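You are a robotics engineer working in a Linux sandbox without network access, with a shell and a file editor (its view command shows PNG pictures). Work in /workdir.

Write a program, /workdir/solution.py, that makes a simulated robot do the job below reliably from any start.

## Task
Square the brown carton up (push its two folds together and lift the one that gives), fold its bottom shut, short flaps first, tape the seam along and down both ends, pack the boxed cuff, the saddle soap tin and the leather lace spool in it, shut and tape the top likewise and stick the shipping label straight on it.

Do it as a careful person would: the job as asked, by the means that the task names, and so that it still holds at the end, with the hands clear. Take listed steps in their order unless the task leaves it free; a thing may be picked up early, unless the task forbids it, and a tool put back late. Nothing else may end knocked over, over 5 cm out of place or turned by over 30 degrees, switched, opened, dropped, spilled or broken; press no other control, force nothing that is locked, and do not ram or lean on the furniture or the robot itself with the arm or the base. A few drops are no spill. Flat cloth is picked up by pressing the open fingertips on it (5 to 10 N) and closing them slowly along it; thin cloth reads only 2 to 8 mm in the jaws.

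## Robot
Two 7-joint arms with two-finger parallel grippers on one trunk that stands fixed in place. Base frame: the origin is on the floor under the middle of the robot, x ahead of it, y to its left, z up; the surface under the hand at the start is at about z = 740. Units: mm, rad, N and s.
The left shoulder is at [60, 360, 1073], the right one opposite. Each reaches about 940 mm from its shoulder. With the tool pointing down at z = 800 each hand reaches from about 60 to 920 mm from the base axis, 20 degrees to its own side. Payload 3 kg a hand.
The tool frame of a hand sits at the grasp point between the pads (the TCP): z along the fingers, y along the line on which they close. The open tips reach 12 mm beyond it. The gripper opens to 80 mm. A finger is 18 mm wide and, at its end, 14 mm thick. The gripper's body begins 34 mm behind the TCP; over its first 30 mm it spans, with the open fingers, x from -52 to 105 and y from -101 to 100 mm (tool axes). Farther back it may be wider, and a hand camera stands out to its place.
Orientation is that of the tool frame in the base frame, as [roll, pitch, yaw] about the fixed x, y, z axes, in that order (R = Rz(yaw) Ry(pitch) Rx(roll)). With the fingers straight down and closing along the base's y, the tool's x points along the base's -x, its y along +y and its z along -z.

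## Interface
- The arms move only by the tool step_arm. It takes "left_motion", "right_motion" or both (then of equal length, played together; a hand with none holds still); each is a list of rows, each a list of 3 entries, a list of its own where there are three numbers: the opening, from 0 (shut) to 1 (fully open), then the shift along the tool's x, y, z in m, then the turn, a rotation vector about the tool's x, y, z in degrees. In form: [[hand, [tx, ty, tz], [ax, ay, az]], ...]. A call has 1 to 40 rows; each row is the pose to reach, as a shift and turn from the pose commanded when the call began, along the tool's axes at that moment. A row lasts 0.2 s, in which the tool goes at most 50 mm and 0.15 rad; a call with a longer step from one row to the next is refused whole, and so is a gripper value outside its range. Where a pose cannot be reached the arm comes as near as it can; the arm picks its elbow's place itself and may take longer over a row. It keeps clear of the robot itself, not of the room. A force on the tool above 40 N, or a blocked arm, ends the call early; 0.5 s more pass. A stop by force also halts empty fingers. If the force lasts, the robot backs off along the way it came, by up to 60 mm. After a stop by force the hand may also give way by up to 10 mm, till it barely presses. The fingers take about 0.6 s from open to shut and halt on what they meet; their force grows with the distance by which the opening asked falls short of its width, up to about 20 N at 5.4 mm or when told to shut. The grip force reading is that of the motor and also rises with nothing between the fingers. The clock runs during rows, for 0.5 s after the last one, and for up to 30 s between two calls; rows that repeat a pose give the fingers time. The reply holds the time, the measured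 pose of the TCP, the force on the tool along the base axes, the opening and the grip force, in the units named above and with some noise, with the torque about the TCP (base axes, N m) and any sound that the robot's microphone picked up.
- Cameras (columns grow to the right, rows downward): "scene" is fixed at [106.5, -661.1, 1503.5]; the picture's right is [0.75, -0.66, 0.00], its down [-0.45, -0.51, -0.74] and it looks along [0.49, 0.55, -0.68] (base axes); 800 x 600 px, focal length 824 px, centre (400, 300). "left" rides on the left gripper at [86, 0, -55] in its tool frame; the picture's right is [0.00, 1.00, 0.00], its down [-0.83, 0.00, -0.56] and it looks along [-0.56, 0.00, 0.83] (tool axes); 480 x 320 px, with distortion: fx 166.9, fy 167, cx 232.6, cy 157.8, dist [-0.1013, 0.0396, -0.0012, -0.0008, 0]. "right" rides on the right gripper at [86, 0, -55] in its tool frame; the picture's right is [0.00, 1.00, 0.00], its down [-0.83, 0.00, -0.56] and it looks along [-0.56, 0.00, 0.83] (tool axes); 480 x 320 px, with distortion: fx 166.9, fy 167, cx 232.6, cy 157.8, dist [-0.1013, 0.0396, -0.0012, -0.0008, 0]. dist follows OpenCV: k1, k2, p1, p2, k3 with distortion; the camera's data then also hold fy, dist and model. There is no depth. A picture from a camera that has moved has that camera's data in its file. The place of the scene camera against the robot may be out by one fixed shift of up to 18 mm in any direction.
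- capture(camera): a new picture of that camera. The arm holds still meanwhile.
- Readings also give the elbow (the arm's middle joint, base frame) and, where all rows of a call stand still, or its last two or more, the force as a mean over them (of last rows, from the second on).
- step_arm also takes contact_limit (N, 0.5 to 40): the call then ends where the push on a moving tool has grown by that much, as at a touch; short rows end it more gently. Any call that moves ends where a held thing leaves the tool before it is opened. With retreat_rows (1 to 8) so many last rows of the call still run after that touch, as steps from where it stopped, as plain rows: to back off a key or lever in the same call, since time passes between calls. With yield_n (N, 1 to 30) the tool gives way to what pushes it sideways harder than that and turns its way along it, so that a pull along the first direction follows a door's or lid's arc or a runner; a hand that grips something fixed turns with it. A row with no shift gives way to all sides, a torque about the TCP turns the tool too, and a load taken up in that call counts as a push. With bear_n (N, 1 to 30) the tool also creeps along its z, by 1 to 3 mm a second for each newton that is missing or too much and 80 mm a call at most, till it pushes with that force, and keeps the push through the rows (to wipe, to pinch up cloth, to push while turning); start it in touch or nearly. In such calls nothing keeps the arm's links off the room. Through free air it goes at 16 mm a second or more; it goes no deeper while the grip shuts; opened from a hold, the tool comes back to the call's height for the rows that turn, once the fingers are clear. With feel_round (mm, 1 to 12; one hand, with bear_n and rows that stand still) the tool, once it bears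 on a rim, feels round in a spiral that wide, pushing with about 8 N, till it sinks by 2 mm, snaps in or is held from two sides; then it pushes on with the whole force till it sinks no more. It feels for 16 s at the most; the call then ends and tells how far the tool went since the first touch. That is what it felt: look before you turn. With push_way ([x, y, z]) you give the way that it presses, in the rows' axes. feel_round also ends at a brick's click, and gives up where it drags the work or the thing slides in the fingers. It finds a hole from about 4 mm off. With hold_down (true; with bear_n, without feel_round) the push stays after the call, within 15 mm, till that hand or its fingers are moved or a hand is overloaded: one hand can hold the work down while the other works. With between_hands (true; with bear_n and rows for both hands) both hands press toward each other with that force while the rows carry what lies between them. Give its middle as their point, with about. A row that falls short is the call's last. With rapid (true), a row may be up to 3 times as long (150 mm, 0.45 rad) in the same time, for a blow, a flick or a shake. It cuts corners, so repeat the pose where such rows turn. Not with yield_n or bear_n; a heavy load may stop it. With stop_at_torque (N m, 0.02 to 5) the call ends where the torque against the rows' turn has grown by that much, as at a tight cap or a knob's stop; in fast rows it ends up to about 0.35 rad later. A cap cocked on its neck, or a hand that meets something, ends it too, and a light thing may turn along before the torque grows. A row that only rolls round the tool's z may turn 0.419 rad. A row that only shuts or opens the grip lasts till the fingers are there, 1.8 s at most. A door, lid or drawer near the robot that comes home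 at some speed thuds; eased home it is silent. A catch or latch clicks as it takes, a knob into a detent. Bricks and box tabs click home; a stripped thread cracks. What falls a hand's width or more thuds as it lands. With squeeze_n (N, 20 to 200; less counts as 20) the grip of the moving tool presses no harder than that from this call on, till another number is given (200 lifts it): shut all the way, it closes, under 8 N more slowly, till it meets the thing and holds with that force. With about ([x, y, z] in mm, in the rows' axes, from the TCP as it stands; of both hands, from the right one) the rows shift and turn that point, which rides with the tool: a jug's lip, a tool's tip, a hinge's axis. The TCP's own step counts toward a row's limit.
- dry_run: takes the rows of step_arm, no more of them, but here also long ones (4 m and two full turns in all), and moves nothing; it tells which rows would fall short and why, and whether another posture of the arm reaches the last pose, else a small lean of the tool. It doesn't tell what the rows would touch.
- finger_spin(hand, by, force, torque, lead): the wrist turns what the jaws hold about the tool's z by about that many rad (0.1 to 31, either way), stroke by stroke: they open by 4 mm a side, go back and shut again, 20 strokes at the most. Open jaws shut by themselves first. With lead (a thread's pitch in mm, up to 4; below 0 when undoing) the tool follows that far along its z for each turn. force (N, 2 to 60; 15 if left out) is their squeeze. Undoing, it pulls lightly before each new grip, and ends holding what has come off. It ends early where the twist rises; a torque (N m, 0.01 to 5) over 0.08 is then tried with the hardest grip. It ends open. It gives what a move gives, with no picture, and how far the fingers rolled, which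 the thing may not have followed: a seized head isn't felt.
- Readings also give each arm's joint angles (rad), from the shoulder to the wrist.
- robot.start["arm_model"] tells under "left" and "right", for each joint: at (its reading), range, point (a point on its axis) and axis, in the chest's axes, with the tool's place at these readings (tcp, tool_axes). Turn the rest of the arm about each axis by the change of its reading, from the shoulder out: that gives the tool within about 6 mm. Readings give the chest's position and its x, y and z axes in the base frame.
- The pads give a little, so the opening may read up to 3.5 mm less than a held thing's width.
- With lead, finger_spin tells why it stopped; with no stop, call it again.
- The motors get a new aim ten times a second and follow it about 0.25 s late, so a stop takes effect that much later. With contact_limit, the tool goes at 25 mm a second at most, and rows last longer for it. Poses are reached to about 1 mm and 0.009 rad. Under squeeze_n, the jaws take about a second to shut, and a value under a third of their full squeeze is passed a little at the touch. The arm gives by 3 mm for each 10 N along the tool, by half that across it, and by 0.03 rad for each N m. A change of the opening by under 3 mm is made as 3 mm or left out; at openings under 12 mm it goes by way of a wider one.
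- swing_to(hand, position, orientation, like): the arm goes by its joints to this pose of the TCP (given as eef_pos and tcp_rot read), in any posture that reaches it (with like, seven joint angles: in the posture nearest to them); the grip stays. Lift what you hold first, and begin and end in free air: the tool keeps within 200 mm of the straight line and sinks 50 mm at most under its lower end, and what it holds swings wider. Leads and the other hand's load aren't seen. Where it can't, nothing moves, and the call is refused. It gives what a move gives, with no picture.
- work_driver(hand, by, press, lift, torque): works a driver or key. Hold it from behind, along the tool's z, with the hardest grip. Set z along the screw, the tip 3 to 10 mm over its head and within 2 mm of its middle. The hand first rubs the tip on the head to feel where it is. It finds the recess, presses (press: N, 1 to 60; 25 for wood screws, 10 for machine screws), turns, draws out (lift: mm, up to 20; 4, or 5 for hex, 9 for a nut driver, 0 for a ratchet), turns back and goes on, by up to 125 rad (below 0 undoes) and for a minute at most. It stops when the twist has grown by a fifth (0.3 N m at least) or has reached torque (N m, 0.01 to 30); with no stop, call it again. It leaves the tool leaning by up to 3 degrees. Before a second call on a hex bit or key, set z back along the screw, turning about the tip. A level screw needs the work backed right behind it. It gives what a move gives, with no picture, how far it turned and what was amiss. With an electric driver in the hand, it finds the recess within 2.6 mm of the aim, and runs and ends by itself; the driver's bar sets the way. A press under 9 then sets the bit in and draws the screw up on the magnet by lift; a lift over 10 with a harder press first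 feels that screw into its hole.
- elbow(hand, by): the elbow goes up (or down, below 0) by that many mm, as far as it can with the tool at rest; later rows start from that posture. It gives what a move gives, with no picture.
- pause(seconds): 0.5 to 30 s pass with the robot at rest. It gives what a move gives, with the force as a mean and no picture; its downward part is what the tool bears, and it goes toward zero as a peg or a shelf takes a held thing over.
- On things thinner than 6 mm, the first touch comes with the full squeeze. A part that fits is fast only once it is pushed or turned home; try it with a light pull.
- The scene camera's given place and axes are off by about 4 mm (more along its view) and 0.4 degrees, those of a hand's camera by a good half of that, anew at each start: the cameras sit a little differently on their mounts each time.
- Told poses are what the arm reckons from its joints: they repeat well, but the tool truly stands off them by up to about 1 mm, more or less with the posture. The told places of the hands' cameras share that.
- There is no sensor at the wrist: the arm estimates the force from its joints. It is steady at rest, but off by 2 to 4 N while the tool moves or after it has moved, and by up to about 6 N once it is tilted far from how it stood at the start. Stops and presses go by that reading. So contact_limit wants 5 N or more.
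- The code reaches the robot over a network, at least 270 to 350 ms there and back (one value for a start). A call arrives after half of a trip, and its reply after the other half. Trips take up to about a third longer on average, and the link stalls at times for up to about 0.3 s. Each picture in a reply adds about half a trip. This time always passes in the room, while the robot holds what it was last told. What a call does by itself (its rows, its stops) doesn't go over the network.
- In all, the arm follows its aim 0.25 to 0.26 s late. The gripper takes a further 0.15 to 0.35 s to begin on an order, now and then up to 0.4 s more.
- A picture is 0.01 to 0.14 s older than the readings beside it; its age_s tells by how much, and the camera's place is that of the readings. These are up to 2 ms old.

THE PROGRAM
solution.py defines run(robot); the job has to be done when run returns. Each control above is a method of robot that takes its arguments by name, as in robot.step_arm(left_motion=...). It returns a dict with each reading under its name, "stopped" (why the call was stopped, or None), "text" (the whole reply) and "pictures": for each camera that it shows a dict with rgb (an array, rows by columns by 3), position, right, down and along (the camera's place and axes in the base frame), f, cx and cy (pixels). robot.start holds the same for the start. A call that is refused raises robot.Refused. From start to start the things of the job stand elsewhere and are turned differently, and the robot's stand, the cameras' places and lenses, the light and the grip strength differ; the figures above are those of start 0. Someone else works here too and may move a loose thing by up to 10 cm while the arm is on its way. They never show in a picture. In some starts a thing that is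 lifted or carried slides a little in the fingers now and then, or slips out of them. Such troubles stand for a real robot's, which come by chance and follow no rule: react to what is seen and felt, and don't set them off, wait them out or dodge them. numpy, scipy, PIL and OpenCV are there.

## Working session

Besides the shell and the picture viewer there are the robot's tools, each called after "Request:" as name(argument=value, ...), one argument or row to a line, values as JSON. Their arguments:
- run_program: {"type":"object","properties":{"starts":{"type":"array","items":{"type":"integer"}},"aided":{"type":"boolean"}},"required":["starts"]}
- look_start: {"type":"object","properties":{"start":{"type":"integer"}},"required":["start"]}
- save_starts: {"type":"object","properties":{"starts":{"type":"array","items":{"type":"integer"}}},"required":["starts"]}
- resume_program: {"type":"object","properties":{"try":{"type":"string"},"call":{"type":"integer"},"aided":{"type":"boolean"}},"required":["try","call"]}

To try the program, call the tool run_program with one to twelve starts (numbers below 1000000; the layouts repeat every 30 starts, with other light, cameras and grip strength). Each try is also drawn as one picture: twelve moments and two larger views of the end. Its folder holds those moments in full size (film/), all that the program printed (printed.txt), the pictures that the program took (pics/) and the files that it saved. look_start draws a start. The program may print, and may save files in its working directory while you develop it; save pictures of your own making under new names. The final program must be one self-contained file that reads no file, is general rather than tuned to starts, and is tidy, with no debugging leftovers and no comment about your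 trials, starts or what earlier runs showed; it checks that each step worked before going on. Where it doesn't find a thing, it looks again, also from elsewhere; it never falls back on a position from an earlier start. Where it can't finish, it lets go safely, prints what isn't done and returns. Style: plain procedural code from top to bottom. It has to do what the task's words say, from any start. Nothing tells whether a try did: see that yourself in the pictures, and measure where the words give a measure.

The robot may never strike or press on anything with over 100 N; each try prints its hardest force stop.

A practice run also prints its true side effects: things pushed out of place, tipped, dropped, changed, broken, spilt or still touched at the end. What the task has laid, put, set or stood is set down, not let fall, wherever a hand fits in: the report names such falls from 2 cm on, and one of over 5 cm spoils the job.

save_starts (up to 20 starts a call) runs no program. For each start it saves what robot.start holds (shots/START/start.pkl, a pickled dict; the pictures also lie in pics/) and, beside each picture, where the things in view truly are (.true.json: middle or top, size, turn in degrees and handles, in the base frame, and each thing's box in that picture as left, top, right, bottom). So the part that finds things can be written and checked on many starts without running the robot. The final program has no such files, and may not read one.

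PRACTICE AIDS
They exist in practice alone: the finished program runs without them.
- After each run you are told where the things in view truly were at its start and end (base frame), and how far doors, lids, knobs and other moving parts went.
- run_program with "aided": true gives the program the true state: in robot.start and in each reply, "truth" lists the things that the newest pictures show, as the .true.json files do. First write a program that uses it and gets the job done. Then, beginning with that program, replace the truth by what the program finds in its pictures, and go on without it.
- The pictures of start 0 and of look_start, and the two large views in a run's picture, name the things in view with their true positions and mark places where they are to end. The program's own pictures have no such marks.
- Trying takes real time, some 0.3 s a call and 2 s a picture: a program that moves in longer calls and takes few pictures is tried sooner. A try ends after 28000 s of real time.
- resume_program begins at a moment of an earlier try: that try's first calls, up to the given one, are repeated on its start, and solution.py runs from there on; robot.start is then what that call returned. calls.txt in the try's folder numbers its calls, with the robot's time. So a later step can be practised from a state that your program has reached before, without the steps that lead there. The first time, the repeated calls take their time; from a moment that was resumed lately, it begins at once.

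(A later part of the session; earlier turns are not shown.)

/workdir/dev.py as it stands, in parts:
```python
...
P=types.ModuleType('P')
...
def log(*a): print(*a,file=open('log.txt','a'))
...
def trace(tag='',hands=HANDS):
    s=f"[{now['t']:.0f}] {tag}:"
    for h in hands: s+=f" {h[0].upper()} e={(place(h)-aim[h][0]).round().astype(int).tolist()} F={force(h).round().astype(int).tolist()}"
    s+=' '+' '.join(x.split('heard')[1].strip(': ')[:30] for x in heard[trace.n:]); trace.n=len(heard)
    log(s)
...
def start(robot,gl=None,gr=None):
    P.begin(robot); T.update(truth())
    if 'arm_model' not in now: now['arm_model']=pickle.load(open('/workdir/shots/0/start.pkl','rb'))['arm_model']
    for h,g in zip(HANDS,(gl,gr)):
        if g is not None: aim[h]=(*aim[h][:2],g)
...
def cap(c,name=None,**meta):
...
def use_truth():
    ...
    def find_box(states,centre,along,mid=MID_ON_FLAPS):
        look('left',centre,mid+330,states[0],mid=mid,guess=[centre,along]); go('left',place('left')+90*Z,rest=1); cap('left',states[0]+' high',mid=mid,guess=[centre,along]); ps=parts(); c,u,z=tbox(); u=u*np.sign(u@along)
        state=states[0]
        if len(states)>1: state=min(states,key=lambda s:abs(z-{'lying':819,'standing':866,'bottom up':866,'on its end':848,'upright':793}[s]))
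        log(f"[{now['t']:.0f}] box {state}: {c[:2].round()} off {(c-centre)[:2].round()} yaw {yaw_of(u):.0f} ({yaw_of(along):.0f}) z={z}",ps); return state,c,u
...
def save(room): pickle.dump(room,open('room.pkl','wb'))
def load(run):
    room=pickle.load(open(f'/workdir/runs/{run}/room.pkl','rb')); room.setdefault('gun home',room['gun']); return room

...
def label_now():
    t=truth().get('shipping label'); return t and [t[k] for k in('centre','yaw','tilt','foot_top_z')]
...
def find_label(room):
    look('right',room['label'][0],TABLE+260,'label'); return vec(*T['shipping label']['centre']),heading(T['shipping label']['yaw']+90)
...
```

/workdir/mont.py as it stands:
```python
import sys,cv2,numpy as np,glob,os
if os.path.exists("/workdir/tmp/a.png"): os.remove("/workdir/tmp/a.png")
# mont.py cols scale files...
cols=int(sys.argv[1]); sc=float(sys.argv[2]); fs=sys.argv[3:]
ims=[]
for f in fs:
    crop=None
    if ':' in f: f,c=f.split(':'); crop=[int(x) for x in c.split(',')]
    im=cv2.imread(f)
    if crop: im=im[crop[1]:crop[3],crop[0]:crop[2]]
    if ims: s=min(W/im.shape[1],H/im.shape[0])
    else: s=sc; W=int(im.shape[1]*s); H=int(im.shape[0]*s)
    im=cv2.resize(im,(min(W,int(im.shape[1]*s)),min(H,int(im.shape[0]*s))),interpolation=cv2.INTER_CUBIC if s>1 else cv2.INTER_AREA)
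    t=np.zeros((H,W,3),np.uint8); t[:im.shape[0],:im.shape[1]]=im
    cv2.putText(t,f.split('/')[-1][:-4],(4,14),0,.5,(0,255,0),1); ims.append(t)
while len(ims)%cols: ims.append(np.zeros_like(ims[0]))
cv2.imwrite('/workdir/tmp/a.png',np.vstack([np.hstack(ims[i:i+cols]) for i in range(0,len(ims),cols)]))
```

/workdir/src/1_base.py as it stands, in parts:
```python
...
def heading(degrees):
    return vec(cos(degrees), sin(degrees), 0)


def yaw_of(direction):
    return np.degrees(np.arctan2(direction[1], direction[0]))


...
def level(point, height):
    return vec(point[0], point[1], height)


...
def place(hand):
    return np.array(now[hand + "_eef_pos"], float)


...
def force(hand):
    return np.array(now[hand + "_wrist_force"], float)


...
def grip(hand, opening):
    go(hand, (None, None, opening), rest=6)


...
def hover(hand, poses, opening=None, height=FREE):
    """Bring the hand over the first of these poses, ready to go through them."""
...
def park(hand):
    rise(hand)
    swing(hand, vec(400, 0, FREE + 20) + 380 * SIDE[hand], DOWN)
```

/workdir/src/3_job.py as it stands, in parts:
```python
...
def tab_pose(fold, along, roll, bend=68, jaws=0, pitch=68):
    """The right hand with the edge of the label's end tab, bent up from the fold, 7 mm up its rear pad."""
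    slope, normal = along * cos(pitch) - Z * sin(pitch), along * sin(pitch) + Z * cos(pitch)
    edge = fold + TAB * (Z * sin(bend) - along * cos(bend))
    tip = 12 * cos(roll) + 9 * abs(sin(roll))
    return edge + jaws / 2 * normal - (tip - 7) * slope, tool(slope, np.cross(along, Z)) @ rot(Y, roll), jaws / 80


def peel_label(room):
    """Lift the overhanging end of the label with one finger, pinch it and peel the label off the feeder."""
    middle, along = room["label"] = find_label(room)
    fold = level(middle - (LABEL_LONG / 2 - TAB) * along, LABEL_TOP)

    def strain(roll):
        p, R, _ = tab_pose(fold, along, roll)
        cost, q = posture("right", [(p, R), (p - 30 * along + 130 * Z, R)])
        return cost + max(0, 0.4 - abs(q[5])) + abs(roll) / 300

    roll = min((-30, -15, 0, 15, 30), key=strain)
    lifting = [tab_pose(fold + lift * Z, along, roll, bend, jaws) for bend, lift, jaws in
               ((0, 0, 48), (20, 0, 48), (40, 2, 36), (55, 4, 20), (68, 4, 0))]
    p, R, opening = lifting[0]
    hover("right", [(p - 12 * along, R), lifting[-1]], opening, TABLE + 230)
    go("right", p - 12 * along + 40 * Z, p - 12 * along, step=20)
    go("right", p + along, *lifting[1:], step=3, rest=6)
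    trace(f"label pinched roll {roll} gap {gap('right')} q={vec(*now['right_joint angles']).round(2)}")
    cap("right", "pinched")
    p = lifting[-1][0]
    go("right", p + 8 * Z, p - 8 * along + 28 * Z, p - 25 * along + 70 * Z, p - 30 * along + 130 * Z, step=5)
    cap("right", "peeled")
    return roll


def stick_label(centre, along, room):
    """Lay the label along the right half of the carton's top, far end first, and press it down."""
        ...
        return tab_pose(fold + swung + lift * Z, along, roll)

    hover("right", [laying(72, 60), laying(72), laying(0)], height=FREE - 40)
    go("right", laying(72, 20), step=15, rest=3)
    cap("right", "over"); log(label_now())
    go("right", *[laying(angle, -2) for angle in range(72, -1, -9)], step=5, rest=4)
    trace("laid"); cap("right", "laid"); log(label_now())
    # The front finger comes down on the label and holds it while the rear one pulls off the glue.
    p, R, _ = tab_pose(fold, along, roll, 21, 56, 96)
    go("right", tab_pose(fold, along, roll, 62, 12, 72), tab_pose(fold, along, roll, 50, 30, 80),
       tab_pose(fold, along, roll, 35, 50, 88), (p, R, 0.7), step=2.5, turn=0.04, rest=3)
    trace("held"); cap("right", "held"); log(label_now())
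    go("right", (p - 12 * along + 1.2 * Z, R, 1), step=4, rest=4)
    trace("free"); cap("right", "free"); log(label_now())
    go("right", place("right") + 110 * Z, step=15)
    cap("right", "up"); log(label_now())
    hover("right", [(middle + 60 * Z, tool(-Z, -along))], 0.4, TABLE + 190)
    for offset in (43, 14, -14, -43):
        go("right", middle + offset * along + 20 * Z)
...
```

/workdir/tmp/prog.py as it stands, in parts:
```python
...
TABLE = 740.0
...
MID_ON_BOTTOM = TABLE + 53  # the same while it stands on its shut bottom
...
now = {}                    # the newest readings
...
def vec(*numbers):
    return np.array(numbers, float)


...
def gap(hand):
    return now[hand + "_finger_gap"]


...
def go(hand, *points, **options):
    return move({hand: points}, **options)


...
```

View /workdir/tmp/a.png

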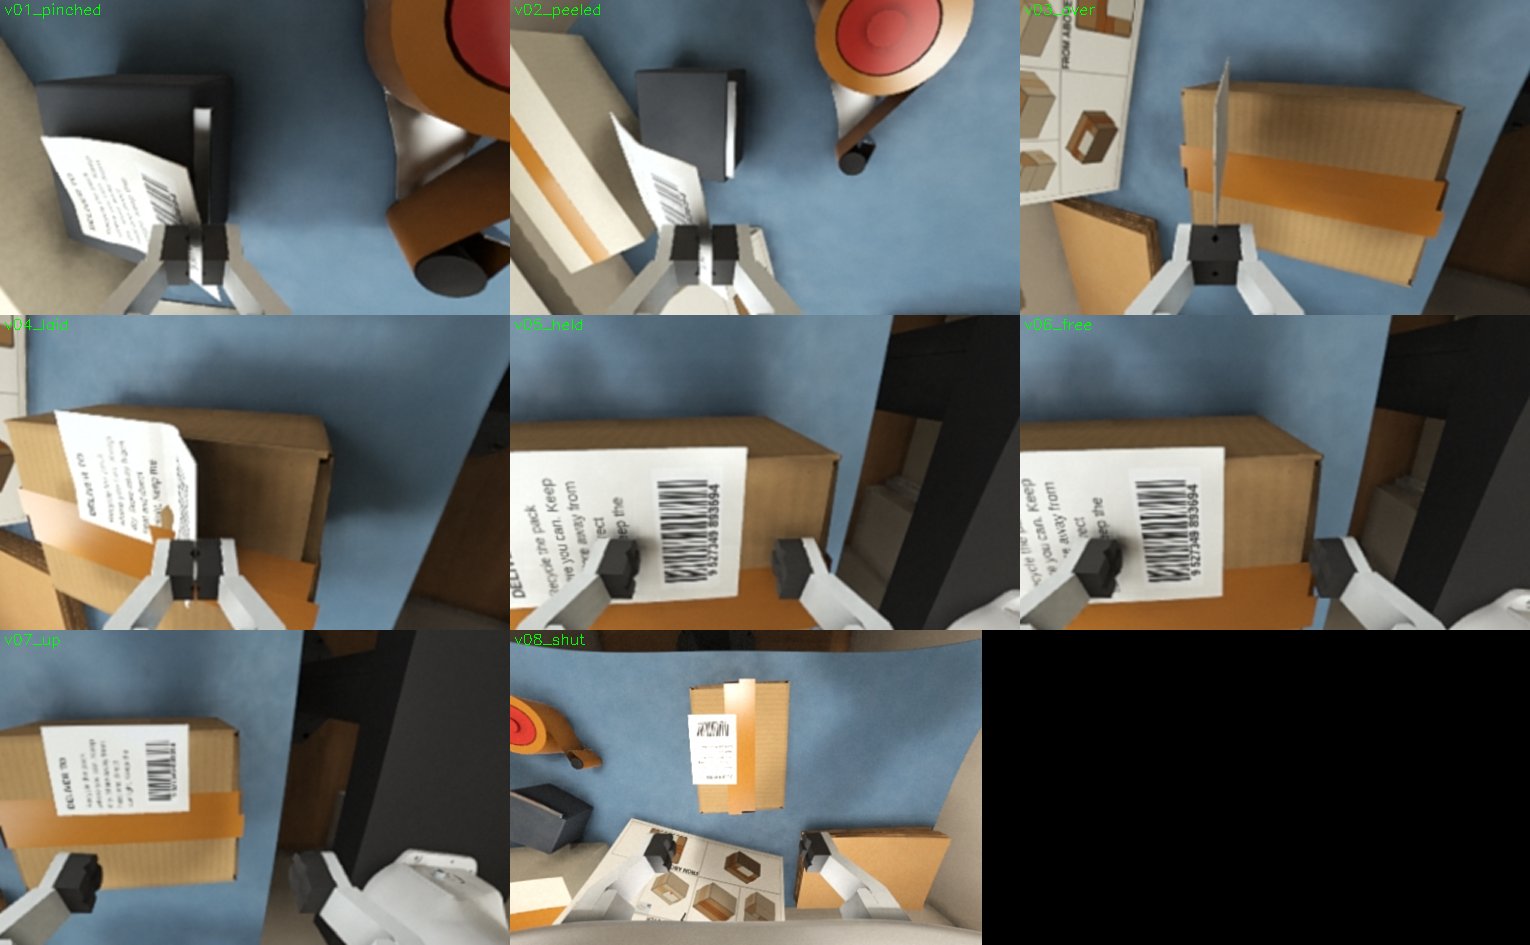

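```bash
cd /workdir; cat > solution.py <<'E'
import sys; sys.path.insert(0,'/workdir')
import dev; from dev import *
def run(robot):
    start(robot,1,.65); use_truth(); room=load('065_start5'); save(room); room['flat']=None
    park('left'); middle,along=P.find_label(room); fold=level(middle-28.5*along,815); roll=0
    def pose(b,j,lift=0): 
        p,R,o=tab_pose(fold+lift*Z,along,roll,b,j); return p+3*R[:,2],R,o
    p,R,o=pose(0,56)
    hover("right", [(p - 12 * along, R), pose(68,0)], o, TABLE + 230)
    go("right", p - 12 * along + 40 * Z, p - 12 * along, step=20)
    for b,j in ((0,56),(15,56),(30,56),(45,56),(60,56),(72,56),(72,30),(70,12),(68,0)):
        go('right',pose(b,j),step=2,rest=4); cap('right',f'b{b} j{j}'); print(b,j,gap('right'),force('right'),label_now())
E
```

```text
(no output)
```

Request:
resume_program(
  try="065_start5",
  call=467,
  aided=true,
)

```text
start 5: the program ran to its end; ended at 1109 s after 27 calls; force stops 0; side effects: order label is still touched; picture: runs/071_start5/film.png
truly, at the start (base frame, mm): brown carton middle [450.0, 69.0, 742.0], turned 23.0 degrees; boxed cuff middle [395.0, 384.0, 758.0], turned -131.0 degrees; brown carton inside top [467.0, 28.0, 818.0], turned 23.0 degrees; saddle soap tin middle [579.0, 485.0, 753.0], turned -127.0 degrees; leather lace spool middle [552.0, 375.0, 758.0], turned -158.0 degrees; shipping label middle [643.0, -320.0, 815.0], turned -124.0 degrees; brown carton back top flap middle [552.0, 210.0, 751.0], turned to 0.0 degrees (shut 90.0, open 0.0); brown carton left bottom flap middle [456.0, -21.0, 748.0], turned to 0.0 degrees (shut 90.0, open 0.0); brown carton front bottom flap middle [485.0, -13.0, 742.0], turned to 0.0 degrees (shut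 90.0, open 0.0); brown carton left wall middle [422.0, 57.0, 748.0], turned to 2.0 degrees (shut 90.0, open 0.0); brown carton front top flap middle [415.0, 150.0, 742.0], turned to 0.0 degrees (shut 90.0, open 0.0); brown carton back bottom flap middle [623.0, 47.0, 751.0], turned to 0.0 degrees (shut 90.0, open 0.0); brown carton back wall middle [587.0, 128.0, 751.0], turned to 178.0 degrees (shut 90.0, open 0.0); brown carton left top flap middle [388.0, 135.0, 748.0], turned to 0.0 degrees (shut 90.0, open 0.0); red tape gun middle [466.0, -352.0, 769.0], turned 83.0 degrees; label feeder middle [664.0, -334.0, 777.0], turned -124.0 degrees
truly, at the end (base frame, mm): brown carton middle [497.0, 47.0, 792.0], turned -179.0 degrees; shipping label middle [642.0, -319.0, 836.0], turned -124.0 degrees; label feeder middle [664.0, -334.0, 777.0], turned -124.0 degrees; red tape gun middle [467.0, -350.0, 769.0], turned 83.0 degrees; taped parcel middle [870.0, -390.0, 800.0], turned -87.0 degrees; brown carton back top flap middle [489.0, 162.0, 843.0], turned to 90.3 degrees (shut 90.0, open 0.0); brown carton right top flap middle [424.0, 124.0, 838.0], turned to 92.1 degrees (shut 90.0, open 0.0); brown carton back wall middle [489.0, 200.0, 792.0], turned to 92.5 degrees (shut 90.0, open 0.0); carton leaflet middle [835.0, 19.0, 873.0], turned -106.0 degrees; brown carton front top flap middle [496.0, 85.0, 843.0], turned to 90.3 degrees (shut 90.0, open 0.0); brown carton left top flap middle [561.0, 123.0, 839.0], turned to 90.4 degrees (shut 90.0, open 0.0); brown carton right wall middle [386.0, 123.0, 792.0], turned to 87.5 degrees (shut 90.0, open 0.0)
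truly, parts that move: brown carton back top flap turns from 90 (shut) to 0 (open) degrees: 0 at the start, 0 to 90.3 on the way, 90.3 at the end; brown carton left bottom flap turns from 90 (shut) to 0 (open) degrees: 0 at the start, 0 to 0 on the way, 0 at the end; brown carton front bottom flap turns from 90 (shut) to 0 (open) degrees: 0 at the start, 0 to 90 on the way, 90 at the end; brown carton left wall turns from 90 (shut) to 0 (open) degrees: 2 at the start, 2 to 87.5 on the way, 87.5 at the end; brown carton front top flap turns from 90 (shut) to 0 (open) degrees: 0 at the start, 0 to 90.3 on the way, 90.3 at the end; brown carton back bottom flap turns from 90 (shut) to 0 (open) degrees: 0 at the start, 0 to 0 on the way, 0 at the end; brown carton back wall turns from 90 (shut) to 0 (open) degrees: 178 at the start, 92.5 to 178 on the way, 92.5 at the end; brown carton left top flap turns from 90 (shut) to 0 (open) degrees: 0 at the start, 0 to 90.4 on the way, 90.4 at the end
0 56 56.1 [-0.1  2.1 -2.5] [[643.0, -320.0, 815.0], -124.0, 0, [815.0, 816.0]]
15 56 55.8 [0.1 0.5 0. ] [[643.0, -320.0, 820.0], -124.0, 0, [815.0, 824.0]]
30 56 55.8 [-0.3  1.1 -1.6] [[644.0, -320.0, 824.0], -124.0, 0, [815.0, 832.0]]
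45 56 55.8 [ 2.2  1.7 -2.5] [[646.0, -322.0, 827.0], -124.0, 0, [815.0, 839.0]]
60 56 56.1 [ 0.5  2.5 -2.5] [[648.0, -323.0, 830.0], -124.0, 0, [815.0, 845.0]]
72 56 55.8 [ 0.8  2.3 -1.2] [[650.0, -324.0, 832.0], -124.0, 0, [815.0, 848.0]]
72 30 29.9 [ 1.8  1.2 -0.3] [[650.0, -325.0, 832.0], -124.0, 0, [815.0, 848.0]]
70 12 11.9 [ 2.5  1.4 -1.2] [[647.0, -323.0, 834.0], -124.0, 23, [815.0, 854.0]]
68 0 0.3 [ 0.1  1.5 -1.8] [[642.0, -319.0, 836.0], -124.0, 9, [815.0, 857.0]]
```

```bash
cd /workdir; python3 mont.py 3 2 $(for f in runs/071_start5/v0[1-9]*.png; do echo $f:100,120,350,270; done)
```

```text
(no output)
```

View /workdir/tmp/a.png

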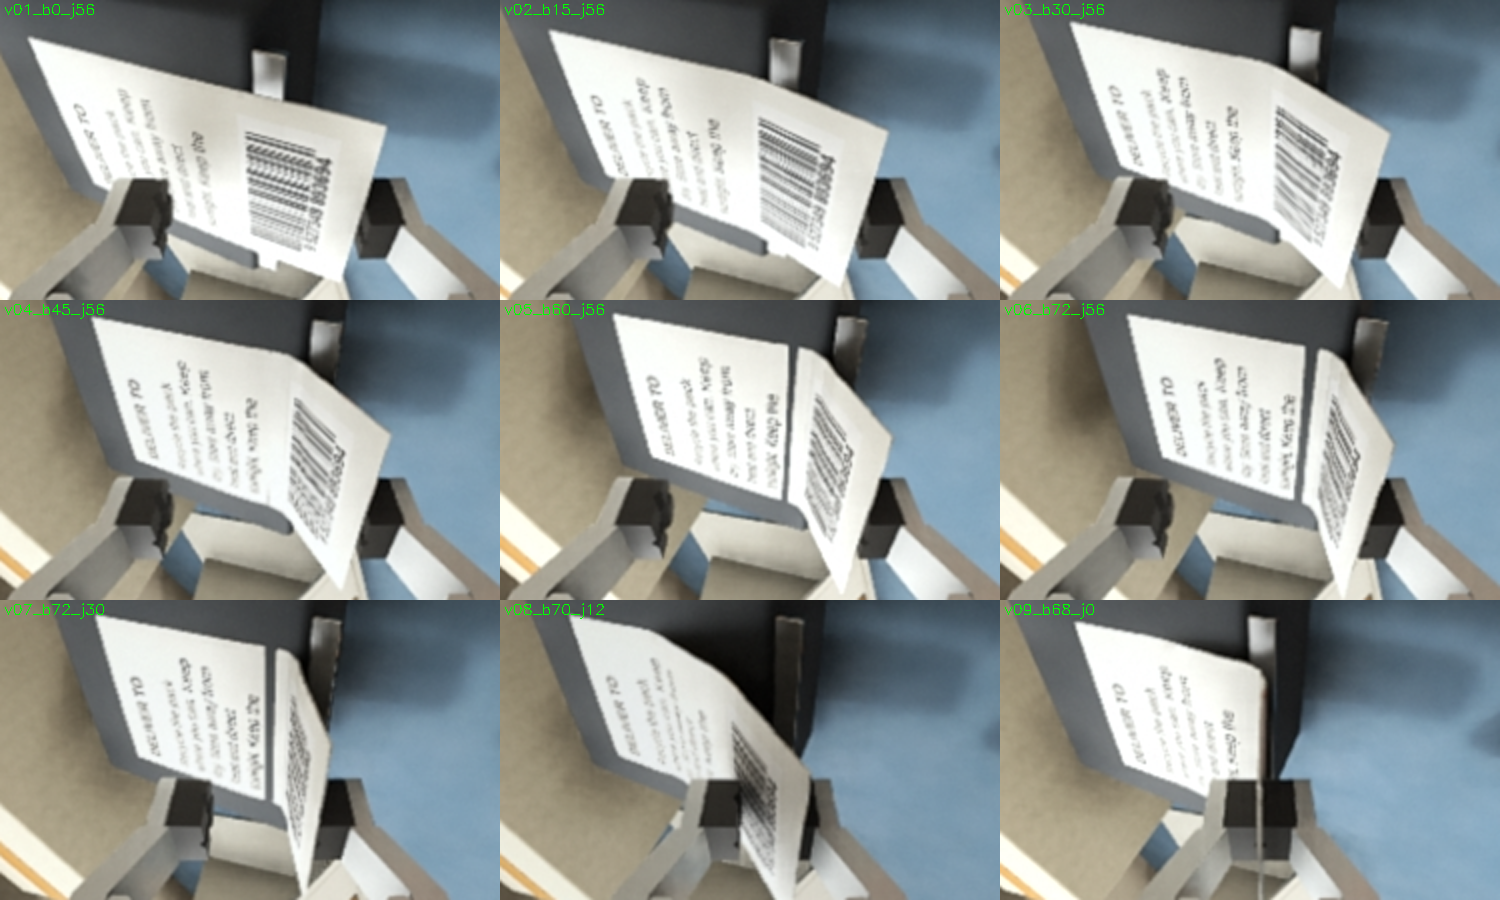

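```bash
cd /workdir; python3 - <<'E'
s=open('src/3_job.py').read()
s=s.replace('7 mm up its rear pad','10 mm up its rear pad').replace("(tip - 7) * slope","(tip - 10) * slope")
a=s.index("    lifting = [tab_pose"); b=s.index('    go("right", p + 8 * Z, p - 8 * along')
s=s[:a]+'''    lifting = [tab_pose(fold, along, roll, bend, 36) for bend in (0, 15, 30, 42)]
    p, R, opening = lifting[0]
    hover("right", [(p - 12 * along, R), lifting[-1]], opening, TABLE + 230)
    go("right", p - 12 * along + 40 * Z, p - 12 * along, step=20)
    go("right", p, *lifting[1:], step=2.5, rest=2)
    cap("right", "lifted")
    grip("right", 0)
    trace(f"label pinched roll {roll} gap {gap('right')} q={vec(*now['right_joint angles']).round(2)}")
    cap("right", "pinched")
    p = lifting[-1][0]
'''+s[b:]
s=s.replace('''    cap("right", "peeled")
''','''    cap("right", "peeled"); log("in hand", (tab_pose(fold, along, 0)[1].T @ (vec(*label_now()[0]) - place("right"))).round(), label_now(), yaw_of(along) - 90)
''')
s=s.replace("p, R, _ = tab_pose(fold, along, roll, 21, 56, 96)","p, R, _ = tab_pose(fold, along, roll, 28, 56, 96)").replace("tab_pose(fold, along, roll, 35, 50, 88)","tab_pose(fold, along, roll, 40, 50, 88)").replace("tab_pose(fold, along, roll, 62, 12, 72)","tab_pose(fold, along, roll, 62, 16, 72)")
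open('src/3_job.py','w').write(s)
E
grep -n "box shut" runs/065_start21/log.txt | cut -c1-80; cat > solution.py <<'E'
import sys; sys.path.insert(0,'/workdir')
import dev; from dev import *
def run(robot):
    start(robot,1,.65); use_truth(); t=now['t']
    run,c,u=('065_start5',vec(492,124,740),heading(1)) if abs(t-1064)<2 else ('065_start21',None,None) if abs(t-1103)<2 else ('052_start26',vec(490,71,740),heading(-.6))
    room=load(run); save(room); room['flat']=None
    if 'label' not in room: room['label']=(vec(610,-365,815),X)
    if c is None: _,c,u=P.find_box(('shut',),room['spot'],X,MID_ON_BOTTOM)
    park('left')
    stick_label(c,u,room)
    _,c,u=P.find_box(('shut',),c,u,MID_ON_BOTTOM); print(label_now()); print(''.join(l for l in open('log.txt') if 'press' not in l))
E
```

```text
19:[588] box shut: [490. 127.] off [0. 4.] yaw 1 (0) z=866.0 bbf=90 btf=2 bw=93 
43:[1103] box shut: [492. 122.] off [0. 2.] yaw 1 (1) z=792.0 bbf=90 btf=90 bw=9
```

Request:
resume_program(
  try="065_start5",
  call=467,
  aided=true,
)

```text
start 5: the program ran to its end; ended at 1156 s after 48 calls; force stops 0; side effects: none; picture: runs/072_start5/film.png
truly, at the start (base frame, mm): brown carton middle [450.0, 69.0, 742.0], turned 23.0 degrees; boxed cuff middle [395.0, 384.0, 758.0], turned -131.0 degrees; brown carton inside top [467.0, 28.0, 818.0], turned 23.0 degrees; saddle soap tin middle [579.0, 485.0, 753.0], turned -127.0 degrees; leather lace spool middle [552.0, 375.0, 758.0], turned -158.0 degrees; shipping label middle [643.0, -320.0, 815.0], turned -124.0 degrees; brown carton back top flap middle [552.0, 210.0, 751.0], turned to 0.0 degrees (shut 90.0, open 0.0); brown carton left bottom flap middle [456.0, -21.0, 748.0], turned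 to 0.0 degrees (shut 90.0, open 0.0); brown carton front bottom flap middle [485.0, -13.0, 742.0], turned to 0.0 degrees (shut 90.0, open 0.0); brown carton left wall middle [422.0, 57.0, 748.0], turned to 2.0 degrees (shut 90.0, open 0.0); brown carton front top flap middle [415.0, 150.0, 742.0], turned to 0.0 degrees (shut 90.0, open 0.0); brown carton back bottom flap middle [623.0, 47.0, 751.0], turned to 0.0 degrees (shut 90.0, open 0.0); brown carton back wall middle [587.0, 128.0, 751.0], turned to 178.0 degrees (shut 90.0, open 0.0); brown carton left top flap middle [388.0, 135.0, 748.0], turned to 0.0 degrees (shut 90.0, open 0.0); red tape gun middle [466.0, -352.0, 769.0], turned 83.0 degrees; label feeder middle [664.0, -334.0, 777.0], turned -124.0 degrees
truly, at the end (base frame, mm): brown carton middle [501.0, 46.0, 792.0], turned 180.0 degrees; shipping label middle [489.0, 92.0, 845.0], turned -89.0 degrees; brown carton left top flap middle [567.0, 121.0, 839.0], turned to 90.0 degrees (shut 90.0, open 0.0); brown carton front top flap middle [501.0, 84.0, 843.0], turned to 90.3 degrees (shut 90.0, open 0.0); brown carton back top flap middle [495.0, 162.0, 843.0], turned to 90.2 degrees (shut 90.0, open 0.0); brown carton right top flap middle [429.0, 125.0, 838.0], turned to 91.9 degrees (shut 90.0, open 0.0); red tape gun middle [467.0, -350.0, 769.0], turned 83.0 degrees; brown carton back wall middle [495.0, 200.0, 792.0], turned to 92.5 degrees (shut 90.0, open 0.0); brown carton right wall middle [391.0, 123.0, 792.0], turned to 87.5 degrees (shut 90.0, open 0.0); label feeder middle [664.0, -334.0, 777.0], turned -124.0 degrees; carton leaflet middle [835.0, 19.0, 873.0], turned -106.0 degrees
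truly, parts that move: brown carton back top flap turns from 90 (shut) to 0 (open) degrees: 0 at the start, 0 to 90.3 on the way, 90.2 at the end; brown carton left bottom flap turns from 90 (shut) to 0 (open) degrees: 0 at the start, 0 to 0 on the way, 0 at the end; brown carton front bottom flap turns from 90 (shut) to 0 (open) degrees: 0 at the start, 0 to 90 on the way, 90 at the end; brown carton left wall turns from 90 (shut) to 0 (open) degrees: 2 at the start, 2 to 87.5 on the way, 87.5 at the end; brown carton front top flap turns from 90 (shut) to 0 (open) degrees: 0 at the start, 0 to 90.3 on the way, 90.3 at the end; brown carton back bottom flap turns from 90 (shut) to 0 (open) degrees: 0 at the start, 0 to 0 on the way, 0 at the end; brown carton back wall turns from 90 (shut) to 0 (open) degrees: 178 at the start, 92.5 to 178 on the way, 92.5 at the end; brown carton left top flap turns from 90 (shut) to 0 (open) degrees: 0 at the start, 0 to 90.4 on the way, 90 at the end
[[489.0, 92.0, 845.0], -89.0, 0, [845.0, 845.0]]
[1089] label pinched roll 15 gap 0.3 q=[ 0.22  0.39 -0.04  2.19 -0.81  0.63 -0.06]: L e=[0, 0, 0] F=[1, 0, 0] R e=[1, -1, 2] F=[2, -2, 5] 
in hand [-2.  4. 54.] [[605.0, -292.0, 923.0], -123.0, 73, [868.0, 977.0]] -124.0
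[[527.0, 94.0, 925.0], -88.0, 73, [870.0, 980.0]]
[1112] laid: L e=[0, 0, 0] F=[1, 0, 0] R e=[0, 1, 4] F=[4, 1, 9] 
[[496.0, 92.0, 862.0], -89.0, 0, [844.0, 880.0]]
[1117] held: L e=[0, 0, 0] F=[1, 0, 0] R e=[0, 0, 3] F=[1, -1, 5] 
[[493.0, 92.0, 857.0], -89.0, 0, [844.0, 870.0]]
[1120] free: L e=[0, 0, 0] F=[0, 0, 0] R e=[2, 1, 3] F=[6, 1, 5] 
[[490.0, 92.0, 846.0], -89.0, 0, [844.0, 847.0]]
[[489.0, 92.0, 846.0], -89.0, 0, [845.0, 847.0]]
[1155] box shut: [498. 123.] off [ 6. -1.] yaw 0 (1) z=792.0 btf=90 bw=92 ftf=90 ltf=90 lw=88 rtf=92 rw=88
```

Request:
resume_program(
  try="063_start26",
  call=432,
  aided=true,
)

```text
start 26: the program ran to its end; ended at 1165 s after 49 calls; force stops 1, the hardest at 40 N; side effects: none; picture: runs/073_start26/film.png
truly, at the start (base frame, mm): brown carton middle [500.0, 95.0, 742.0], turned -90.0 degrees; boxed cuff middle [588.0, 428.0, 758.0], turned -116.0 degrees; brown carton inside top [455.0, 95.0, 818.0], turned -90.0 degrees; saddle soap tin middle [660.0, 239.0, 753.0], turned -30.0 degrees; leather lace spool middle [465.0, 386.0, 758.0], turned 152.0 degrees; shipping label middle [610.0, -365.0, 815.0], turned -90.0 degrees; brown carton back wall middle [500.0, -55.0, 751.0], turned to 178.0 degrees (shut 90.0, open 0.0); brown carton back bottom flap middle [411.0, -55.0, 751.0], turned to 0.0 degrees (shut 90.0, open 0.0); brown carton back top flap middle [589.0, -55.0, 751.0], turned to 0.0 degrees (shut 90.0, open 0.0); red tape gun middle [440.0, -381.0, 769.0], turned 90.0 degrees; brown carton front bottom flap middle [411.0, 95.0, 742.0], turned to 0.0 degrees (shut 90.0, open 0.0); brown carton front top flap middle [589.0, 95.0, 742.0], turned to 0.0 degrees (shut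 90.0, open 0.0); brown carton left wall middle [500.0, 125.0, 748.0], turned to 2.0 degrees (shut 90.0, open 0.0); label feeder middle [636.0, -365.0, 777.0], turned -90.0 degrees; brown carton left bottom flap middle [415.0, 125.0, 748.0], turned to 0.0 degrees (shut 90.0, open 0.0); brown carton left top flap middle [585.0, 125.0, 748.0], turned to 0.0 degrees (shut 90.0, open 0.0)
truly, at the end (base frame, mm): brown carton middle [489.0, 147.0, 792.0], turned 0.0 degrees; shipping label middle [611.0, -364.0, 815.0], turned -91.0 degrees; brown carton front top flap middle [489.0, 109.0, 843.0], turned to 90.3 degrees (shut 90.0, open 0.0); brown carton right top flap middle [561.0, 69.0, 837.0], turned to 93.2 degrees (shut 90.0, open 0.0); brown carton back top flap middle [495.0, 32.0, 843.0], turned to 90.2 degrees (shut 90.0, open 0.0); brown carton left top flap middle [423.0, 73.0, 838.0], turned to 91.6 degrees (shut 90.0, open 0.0); red tape gun middle [441.0, -385.0, 769.0], turned 90.0 degrees; brown carton back wall middle [495.0, -6.0, 792.0], turned to 92.5 degrees (shut 90.0, open 0.0); brown carton left wall middle [385.0, 71.0, 792.0], turned to 87.5 degrees (shut 90.0, open 0.0); label feeder middle [636.0, -365.0, 777.0], turned -90.0 degrees
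truly, parts that move: brown carton back wall turns from 90 (shut) to 0 (open) degrees: 178 at the start, 92.5 to 178 on the way, 92.5 at the end; brown carton back bottom flap turns from 90 (shut) to 0 (open) degrees: 0 at the start, 0 to 90 on the way, 90 at the end; brown carton back top flap turns from 90 (shut) to 0 (open) degrees: 0 at the start, 0 to 90.3 on the way, 90.2 at the end; brown carton front bottom flap turns from 90 (shut) to 0 (open) degrees: 0 at the start, 0 to 0 on the way, 0 at the end; brown carton front top flap turns from 90 (shut) to 0 (open) degrees: 0 at the start, 0 to 90.3 on the way, 90.3 at the end; brown carton left wall turns from 90 (shut) to 0 (open) degrees: 2 at the start, 2 to 87.5 on the way, 87.5 at the end; brown carton left bottom flap turns from 90 (shut) to 0 (open) degrees: 0 at the start, 0 to 0 on the way, 0 at the end; brown carton left top flap turns from 90 (shut) to 0 (open) degrees: 0 at the start, 0 to 91.6 on the way, 91.6 at the end
!! [1093] ['grip:227', 'peel_label:861'] stopped in row 1 (right hand): the force on the tool passed its limit at 40 N (the readings are from after the []
[[611.0, -364.0, 815.0], -91.0, 0, [815.0, 816.0]]
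!! ['grip:227', 'peel_label:861']
[1093] label pinched roll -30 gap 30.6 q=[-0.12  0.3   0.04  2.37  1.35  0.55 -2.98]: L e=[0, 0, 0] F=[0, 0, 0] R e=[0, 0, 0] F=[-4, 4, 6] 
in hand [ -1.  -2. 173.] [[611.0, -364.0, 815.0], -91.0, 0, [815.0, 816.0]] -90.0
[[611.0, -364.0, 815.0], -91.0, 0, [815.0, 816.0]]
[1117] laid: L e=[0, 0, 0] F=[0, 1, 0] R e=[0, 1, -1] F=[0, 2, 1] 
[[611.0, -364.0, 815.0], -91.0, 0, [815.0, 816.0]]
[1122] held: L e=[0, 0, 0] F=[0, 2, -2] R e=[0, 1, 2] F=[-2, 1, 8] 
[[611.0, -364.0, 815.0], -91.0, 0, [815.0, 816.0]]
[1126] free: L e=[0, 0, 0] F=[-1, 2, -2] R e=[2, 0, 2] F=[0, 0, 6] 
[[611.0, -364.0, 815.0], -91.0, 0, [815.0, 816.0]]
[[611.0, -364.0, 815.0], -91.0, 0, [815.0, 816.0]]
[1164] box shut: [492.  70.] off [  0. -54.] yaw -0 (1) z=792.0 btf=90 bw=92 ftf=90 ltf=92 lw=88 rtf=93 rw=88
```

```bash
cd /workdir; python3 mont.py 3 2 $(for f in runs/073_start26/v0[1-3]*.png runs/072_start5/v0[1-3]*.png; do echo $f:100,120,350,270; done); sed -n '436,448p' runs/073_start26/calls.txt | tr '\n' ';'
```

```text
436 1074.2 s step_arm;437 1075.5 s step_arm;438 1075.9 s capture;439 1077.8 s step_arm;440 1082.5 s swing_to;441 1084.5 s step_arm;442 1087.0 s step_arm;443 1091.0 s step_arm;444 1091.5 s capture;445 1093.0 s step_arm;446 1093.4 s capture;447 1100.5 s step_arm;448 1100.8 s capture;
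```

View /workdir/tmp/a.png

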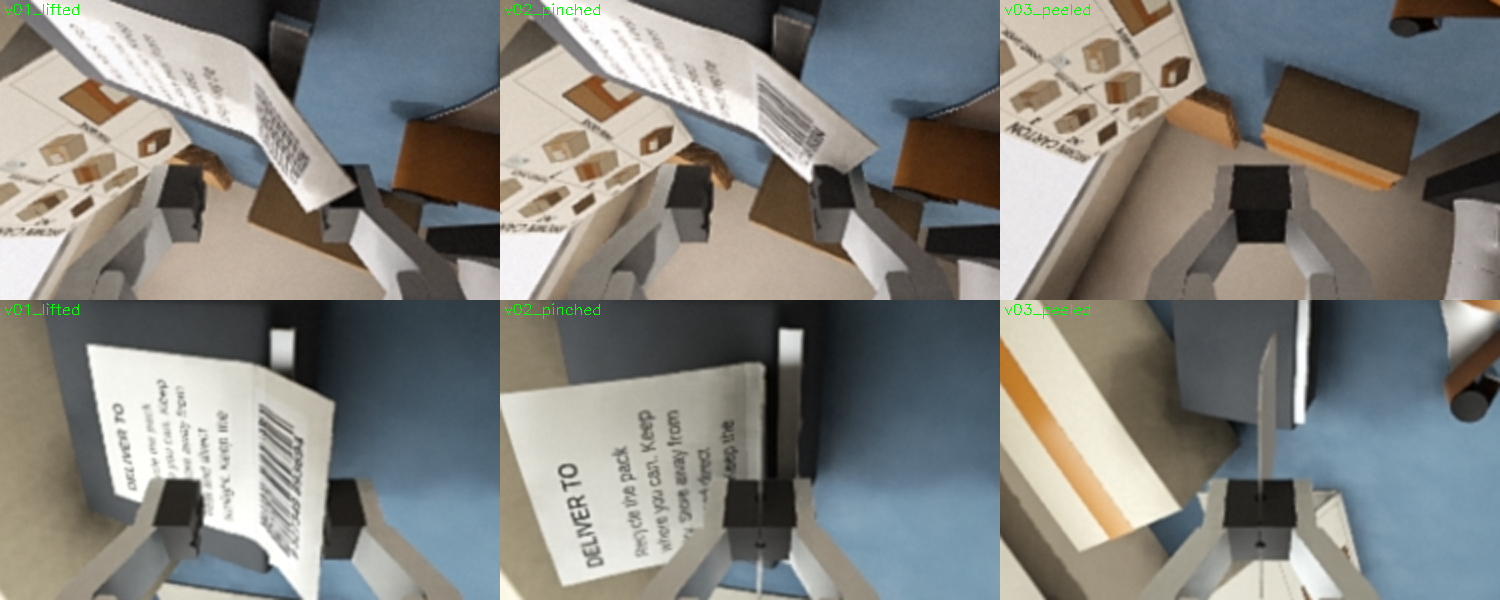

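```bash
cd /workdir
python3 - <<'E'
s=open('src/3_job.py').read()
a=s.index("    lifting = [tab_pose"); b=s.index('    go("right", p + 8 * Z, p - 8 * along')
s=s[:a]+'''    lifting = [tab_pose(fold + 2 * along, along, roll, bend, 66) for bend in range(0, 53, 13)]
    p, R, opening = lifting[0]
    under = p - 11 * Z
    hover("right", [(under - 10 * along, R), lifting[-1]], opening, TABLE + 230)
    go("right", under - 10 * along + 40 * Z, under - 10 * along, step=20)
    go("right", under, *lifting, step=2.5, rest=2)
    cap("right", "lifted")
    # The jaws close a little and the hand follows, in turns, so that the rear pad never drops the tab.
    for jaws in (53, 40, 27, 14):
        go("right", (None, None, jaws / 80), rest=2)
        go("right", tab_pose(fold + 2 * along, along, roll, 52, jaws), step=4)
    cap("right", "narrow")
    grip("right", 0)
    trace(f"label pinched roll {roll} gap {gap('right')} q={vec(*now['right_joint angles']).round(2)}")
    cap("right", "pinched")
    p = place("right")
'''+s[b:]
open('src/3_job.py','w').write(s)
E
cat > solution.py <<'E'
import sys; sys.path.insert(0,'/workdir')
import dev; from dev import *
def run(robot):
    start(robot,1,.65); use_truth(); room=load('052_start26'); save(room); room['flat']=None
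    e=float(open('/workdir/tmp/e').read())
    P.find_label=lambda room:(vec(610+e,-365,815),X)
    P.peel_label(room); print(open('log.txt').read())
E
echo 2 > tmp/e
```

```text
(no output)
```

Request:
resume_program(
  try="063_start26",
  call=432,
  aided=true,
)

```text
start 26: the program ran to its end; ended at 1104 s after 19 calls; force stops 0; side effects: order label is still touched; picture: runs/074_start26/film.png
truly, at the start (base frame, mm): brown carton middle [500.0, 95.0, 742.0], turned -90.0 degrees; boxed cuff middle [588.0, 428.0, 758.0], turned -116.0 degrees; brown carton inside top [455.0, 95.0, 818.0], turned -90.0 degrees; saddle soap tin middle [660.0, 239.0, 753.0], turned -30.0 degrees; leather lace spool middle [465.0, 386.0, 758.0], turned 152.0 degrees; shipping label middle [610.0, -365.0, 815.0], turned -90.0 degrees; brown carton back wall middle [500.0, -55.0, 751.0], turned to 178.0 degrees (shut 90.0, open 0.0); brown carton back bottom flap middle [411.0, -55.0, 751.0], turned to 0.0 degrees (shut 90.0, open 0.0); brown carton back top flap middle [589.0, -55.0, 751.0], turned to 0.0 degrees (shut 90.0, open 0.0); red tape gun middle [440.0, -381.0, 769.0], turned 90.0 degrees; brown carton front bottom flap middle [411.0, 95.0, 742.0], turned to 0.0 degrees (shut 90.0, open 0.0); brown carton front top flap middle [589.0, 95.0, 742.0], turned to 0.0 degrees (shut 90.0, open 0.0); brown carton left wall middle [500.0, 125.0, 748.0], turned to 2.0 degrees (shut 90.0, open 0.0); label feeder middle [636.0, -365.0, 777.0], turned -90.0 degrees; brown carton left bottom flap middle [415.0, 125.0, 748.0], turned to 0.0 degrees (shut 90.0, open 0.0); brown carton left top flap middle [585.0, 125.0, 748.0], turned to 0.0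 degrees (shut 90.0, open 0.0)
truly, at the end (base frame, mm): brown carton middle [487.0, 148.0, 792.0], turned 0.0 degrees; shipping label middle [566.0, -363.0, 913.0], turned -90.0 degrees; brown carton right top flap middle [559.0, 69.0, 837.0], turned to 93.3 degrees (shut 90.0, open 0.0); brown carton back top flap middle [493.0, 33.0, 843.0], turned to 90.3 degrees (shut 90.0, open 0.0); brown carton front top flap middle [487.0, 110.0, 843.0], turned to 90.3 degrees (shut 90.0, open 0.0); label feeder middle [636.0, -365.0, 777.0], turned -90.0 degrees; red tape gun middle [441.0, -385.0, 769.0], turned 90.0 degrees; brown carton left top flap middle [421.0, 73.0, 838.0], turned to 91.6 degrees (shut 90.0, open 0.0); brown carton right wall middle [597.0, 70.0, 792.0], turned to 87.5 degrees (shut 90.0, open 0.0); brown carton back wall middle [492.0, -5.0, 792.0], turned to 92.5 degrees (shut 90.0, open 0.0); brown carton left wall middle [383.0, 72.0, 792.0], turned to 87.5 degrees (shut 90.0, open 0.0); taped parcel middle [870.0, -440.0, 800.0], turned -87.0 degrees; carton leaflet middle [869.0, -15.0, 873.0], turned -90.0 degrees
truly, parts that move: brown carton back wall turns from 90 (shut) to 0 (open) degrees: 178 at the start, 92.5 to 178 on the way, 92.5 at the end; brown carton back bottom flap turns from 90 (shut) to 0 (open) degrees: 0 at the start, 0 to 0 on the way, 0 at the end; brown carton back top flap turns from 90 (shut) to 0 (open) degrees: 0 at the start, 0 to 90.3 on the way, 90.3 at the end; brown carton front bottom flap turns from 90 (shut) to 0 (open) degrees: 0 at the start, 0 to 0 on the way, 0 at the end; brown carton front top flap turns from 90 (shut) to 0 (open) degrees: 0 at the start, 0 to 90.3 on the way, 90.3 at the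 end; brown carton left wall turns from 90 (shut) to 0 (open) degrees: 2 at the start, 2 to 87.5 on the way, 87.5 at the end; brown carton left bottom flap turns from 90 (shut) to 0 (open) degrees: 0 at the start, 0 to 0 on the way, 0 at the end; brown carton left top flap turns from 90 (shut) to 0 (open) degrees: 0 at the start, 0 to 91.6 on the way, 91.6 at the end
[1096] label pinched roll -30 gap 3.1 q=[-0.12  0.29  0.04  2.38  1.36  0.56 -3.  ]: L e=[0, 0, -1] F=[-1, 0, -1] R e=[1, 0, 4] F=[0, 4, 11] 
in hand [-1.  3. 68.] [[566.0, -363.0, 914.0], -90.0, 73, [859.0, 968.0]] -90.0
```

```bash
cd /workdir; echo -2 > tmp/e
```

```text
(no output)
```

Request:
resume_program(
  try="063_start26",
  call=432,
  aided=true,
)

```text
start 26: the program ran to its end; ended at 1103 s after 19 calls; force stops 1, the hardest at 40 N; side effects: order label is still touched; picture: runs/075_start26/film.png
truly, at the start (base frame, mm): brown carton middle [500.0, 95.0, 742.0], turned -90.0 degrees; boxed cuff middle [588.0, 428.0, 758.0], turned -116.0 degrees; brown carton inside top [455.0, 95.0, 818.0], turned -90.0 degrees; saddle soap tin middle [660.0, 239.0, 753.0], turned -30.0 degrees; leather lace spool middle [465.0, 386.0, 758.0], turned 152.0 degrees; shipping label middle [610.0, -365.0, 815.0], turned -90.0 degrees; brown carton back wall middle [500.0, -55.0, 751.0], turned to 178.0 degrees (shut 90.0, open 0.0); brown carton back bottom flap middle [411.0, -55.0, 751.0], turned to 0.0 degrees (shut 90.0, open 0.0); brown carton back top flap middle [589.0, -55.0, 751.0], turned to 0.0 degrees (shut 90.0, open 0.0); red tape gun middle [440.0, -381.0, 769.0], turned 90.0 degrees; brown carton front bottom flap middle [411.0, 95.0, 742.0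], turned to 0.0 degrees (shut 90.0, open 0.0); brown carton front top flap middle [589.0, 95.0, 742.0], turned to 0.0 degrees (shut 90.0, open 0.0); brown carton left wall middle [500.0, 125.0, 748.0], turned to 2.0 degrees (shut 90.0, open 0.0); label feeder middle [636.0, -365.0, 777.0], turned -90.0 degrees; brown carton left bottom flap middle [415.0, 125.0, 748.0], turned to 0.0 degrees (shut 90.0, open 0.0); brown carton left top flap middle [585.0, 125.0, 748.0], turned to 0.0 degrees (shut 90.0, open 0.0)
truly, at the end (base frame, mm): brown carton middle [487.0, 148.0, 792.0], turned 0.0 degrees; shipping label middle [558.0, -364.0, 923.0], turned -90.0 degrees; brown carton right top flap middle [559.0, 69.0, 837.0], turned to 93.3 degrees (shut 90.0, open 0.0); brown carton back top flap middle [493.0, 33.0, 843.0], turned to 90.3 degrees (shut 90.0, open 0.0); brown carton front top flap middle [487.0, 110.0, 843.0], turned to 90.3 degrees (shut 90.0, open 0.0); label feeder middle [635.0, -365.0, 777.0], turned -90.0 degrees; red tape gun middle [441.0, -385.0, 769.0], turned 90.0 degrees; brown carton left top flap middle [421.0, 73.0, 838.0], turned to 91.6 degrees (shut 90.0, open 0.0); brown carton right wall middle [597.0, 70.0, 792.0], turned to 87.5 degrees (shut 90.0, open 0.0); brown carton back wall middle [492.0, -5.0, 792.0], turned to 92.5 degrees (shut 90.0, open 0.0); brown carton left wall middle [383.0, 72.0, 792.0], turned to 87.5 degrees (shut 90.0, open 0.0); taped parcel middle [870.0, -440.0, 800.0], turned -87.0 degrees; carton leaflet middle [869.0, -15.0, 873.0], turned -90.0 degrees
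truly, parts that move: brown carton back wall turns from 90 (shut) to 0 (open) degrees: 178 at the start, 92.5 to 178 on the way, 92.5 at the end; brown carton back bottom flap turns from 90 (shut) to 0 (open) degrees: 0 at the start, 0 to 0 on the way, 0 at the end; brown carton back top flap turns from 90 (shut) to 0 (open) degrees: 0 at the start, 0 to 90.3 on the way, 90.3 at the end; brown carton front bottom flap turns from 90 (shut) to 0 (open) degrees: 0 at the start, 0 to 0 on the way, 0 at the end; brown carton front top flap turns from 90 (shut) to 0 (open) degrees: 0 at the start, 0 to 90.3 on the way, 90.3 at the end; brown carton left wall turns from 90 (shut) to 0 (open) degrees: 2 at the start, 2 to 87.5 on the way, 87.5 at the end; brown carton left bottom flap turns from 90 (shut) to 0 (open) degrees: 0 at the start, 0 to 0 on the way, 0 at the end; brown carton left top flap turns from 90 (shut) to 0 (open) degrees: 0 at the start, 0 to 91.6 on the way, 91.6 at the end
!! [1094] ['grip:227', 'peel_label:867'] stopped in row 1 (right hand): the force on the tool passed its limit at 40 N (the readings are from after the []
!! ['grip:227', 'peel_label:867']
[1094] label pinched roll -30 gap 0.3 q=[-0.12  0.28  0.04  2.39  1.37  0.55 -3.  ]: L e=[-1, 0, 0] F=[-1, 0, -1] R e=[0, 0, 0] F=[-1, 2, 6] 
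in hand [-0.  4. 55.] [[558.0, -364.0, 923.0], -90.0, 73, [869.0, 977.0]] -90.0
```

```bash
cd /workdir; python3 mont.py 4 1.5 $(for f in runs/074_start26/v0[0-3]*.png runs/075_start26/v0[0-3]*.png; do echo $f:100,120,350,270; done)
```

```text
(no output)
```

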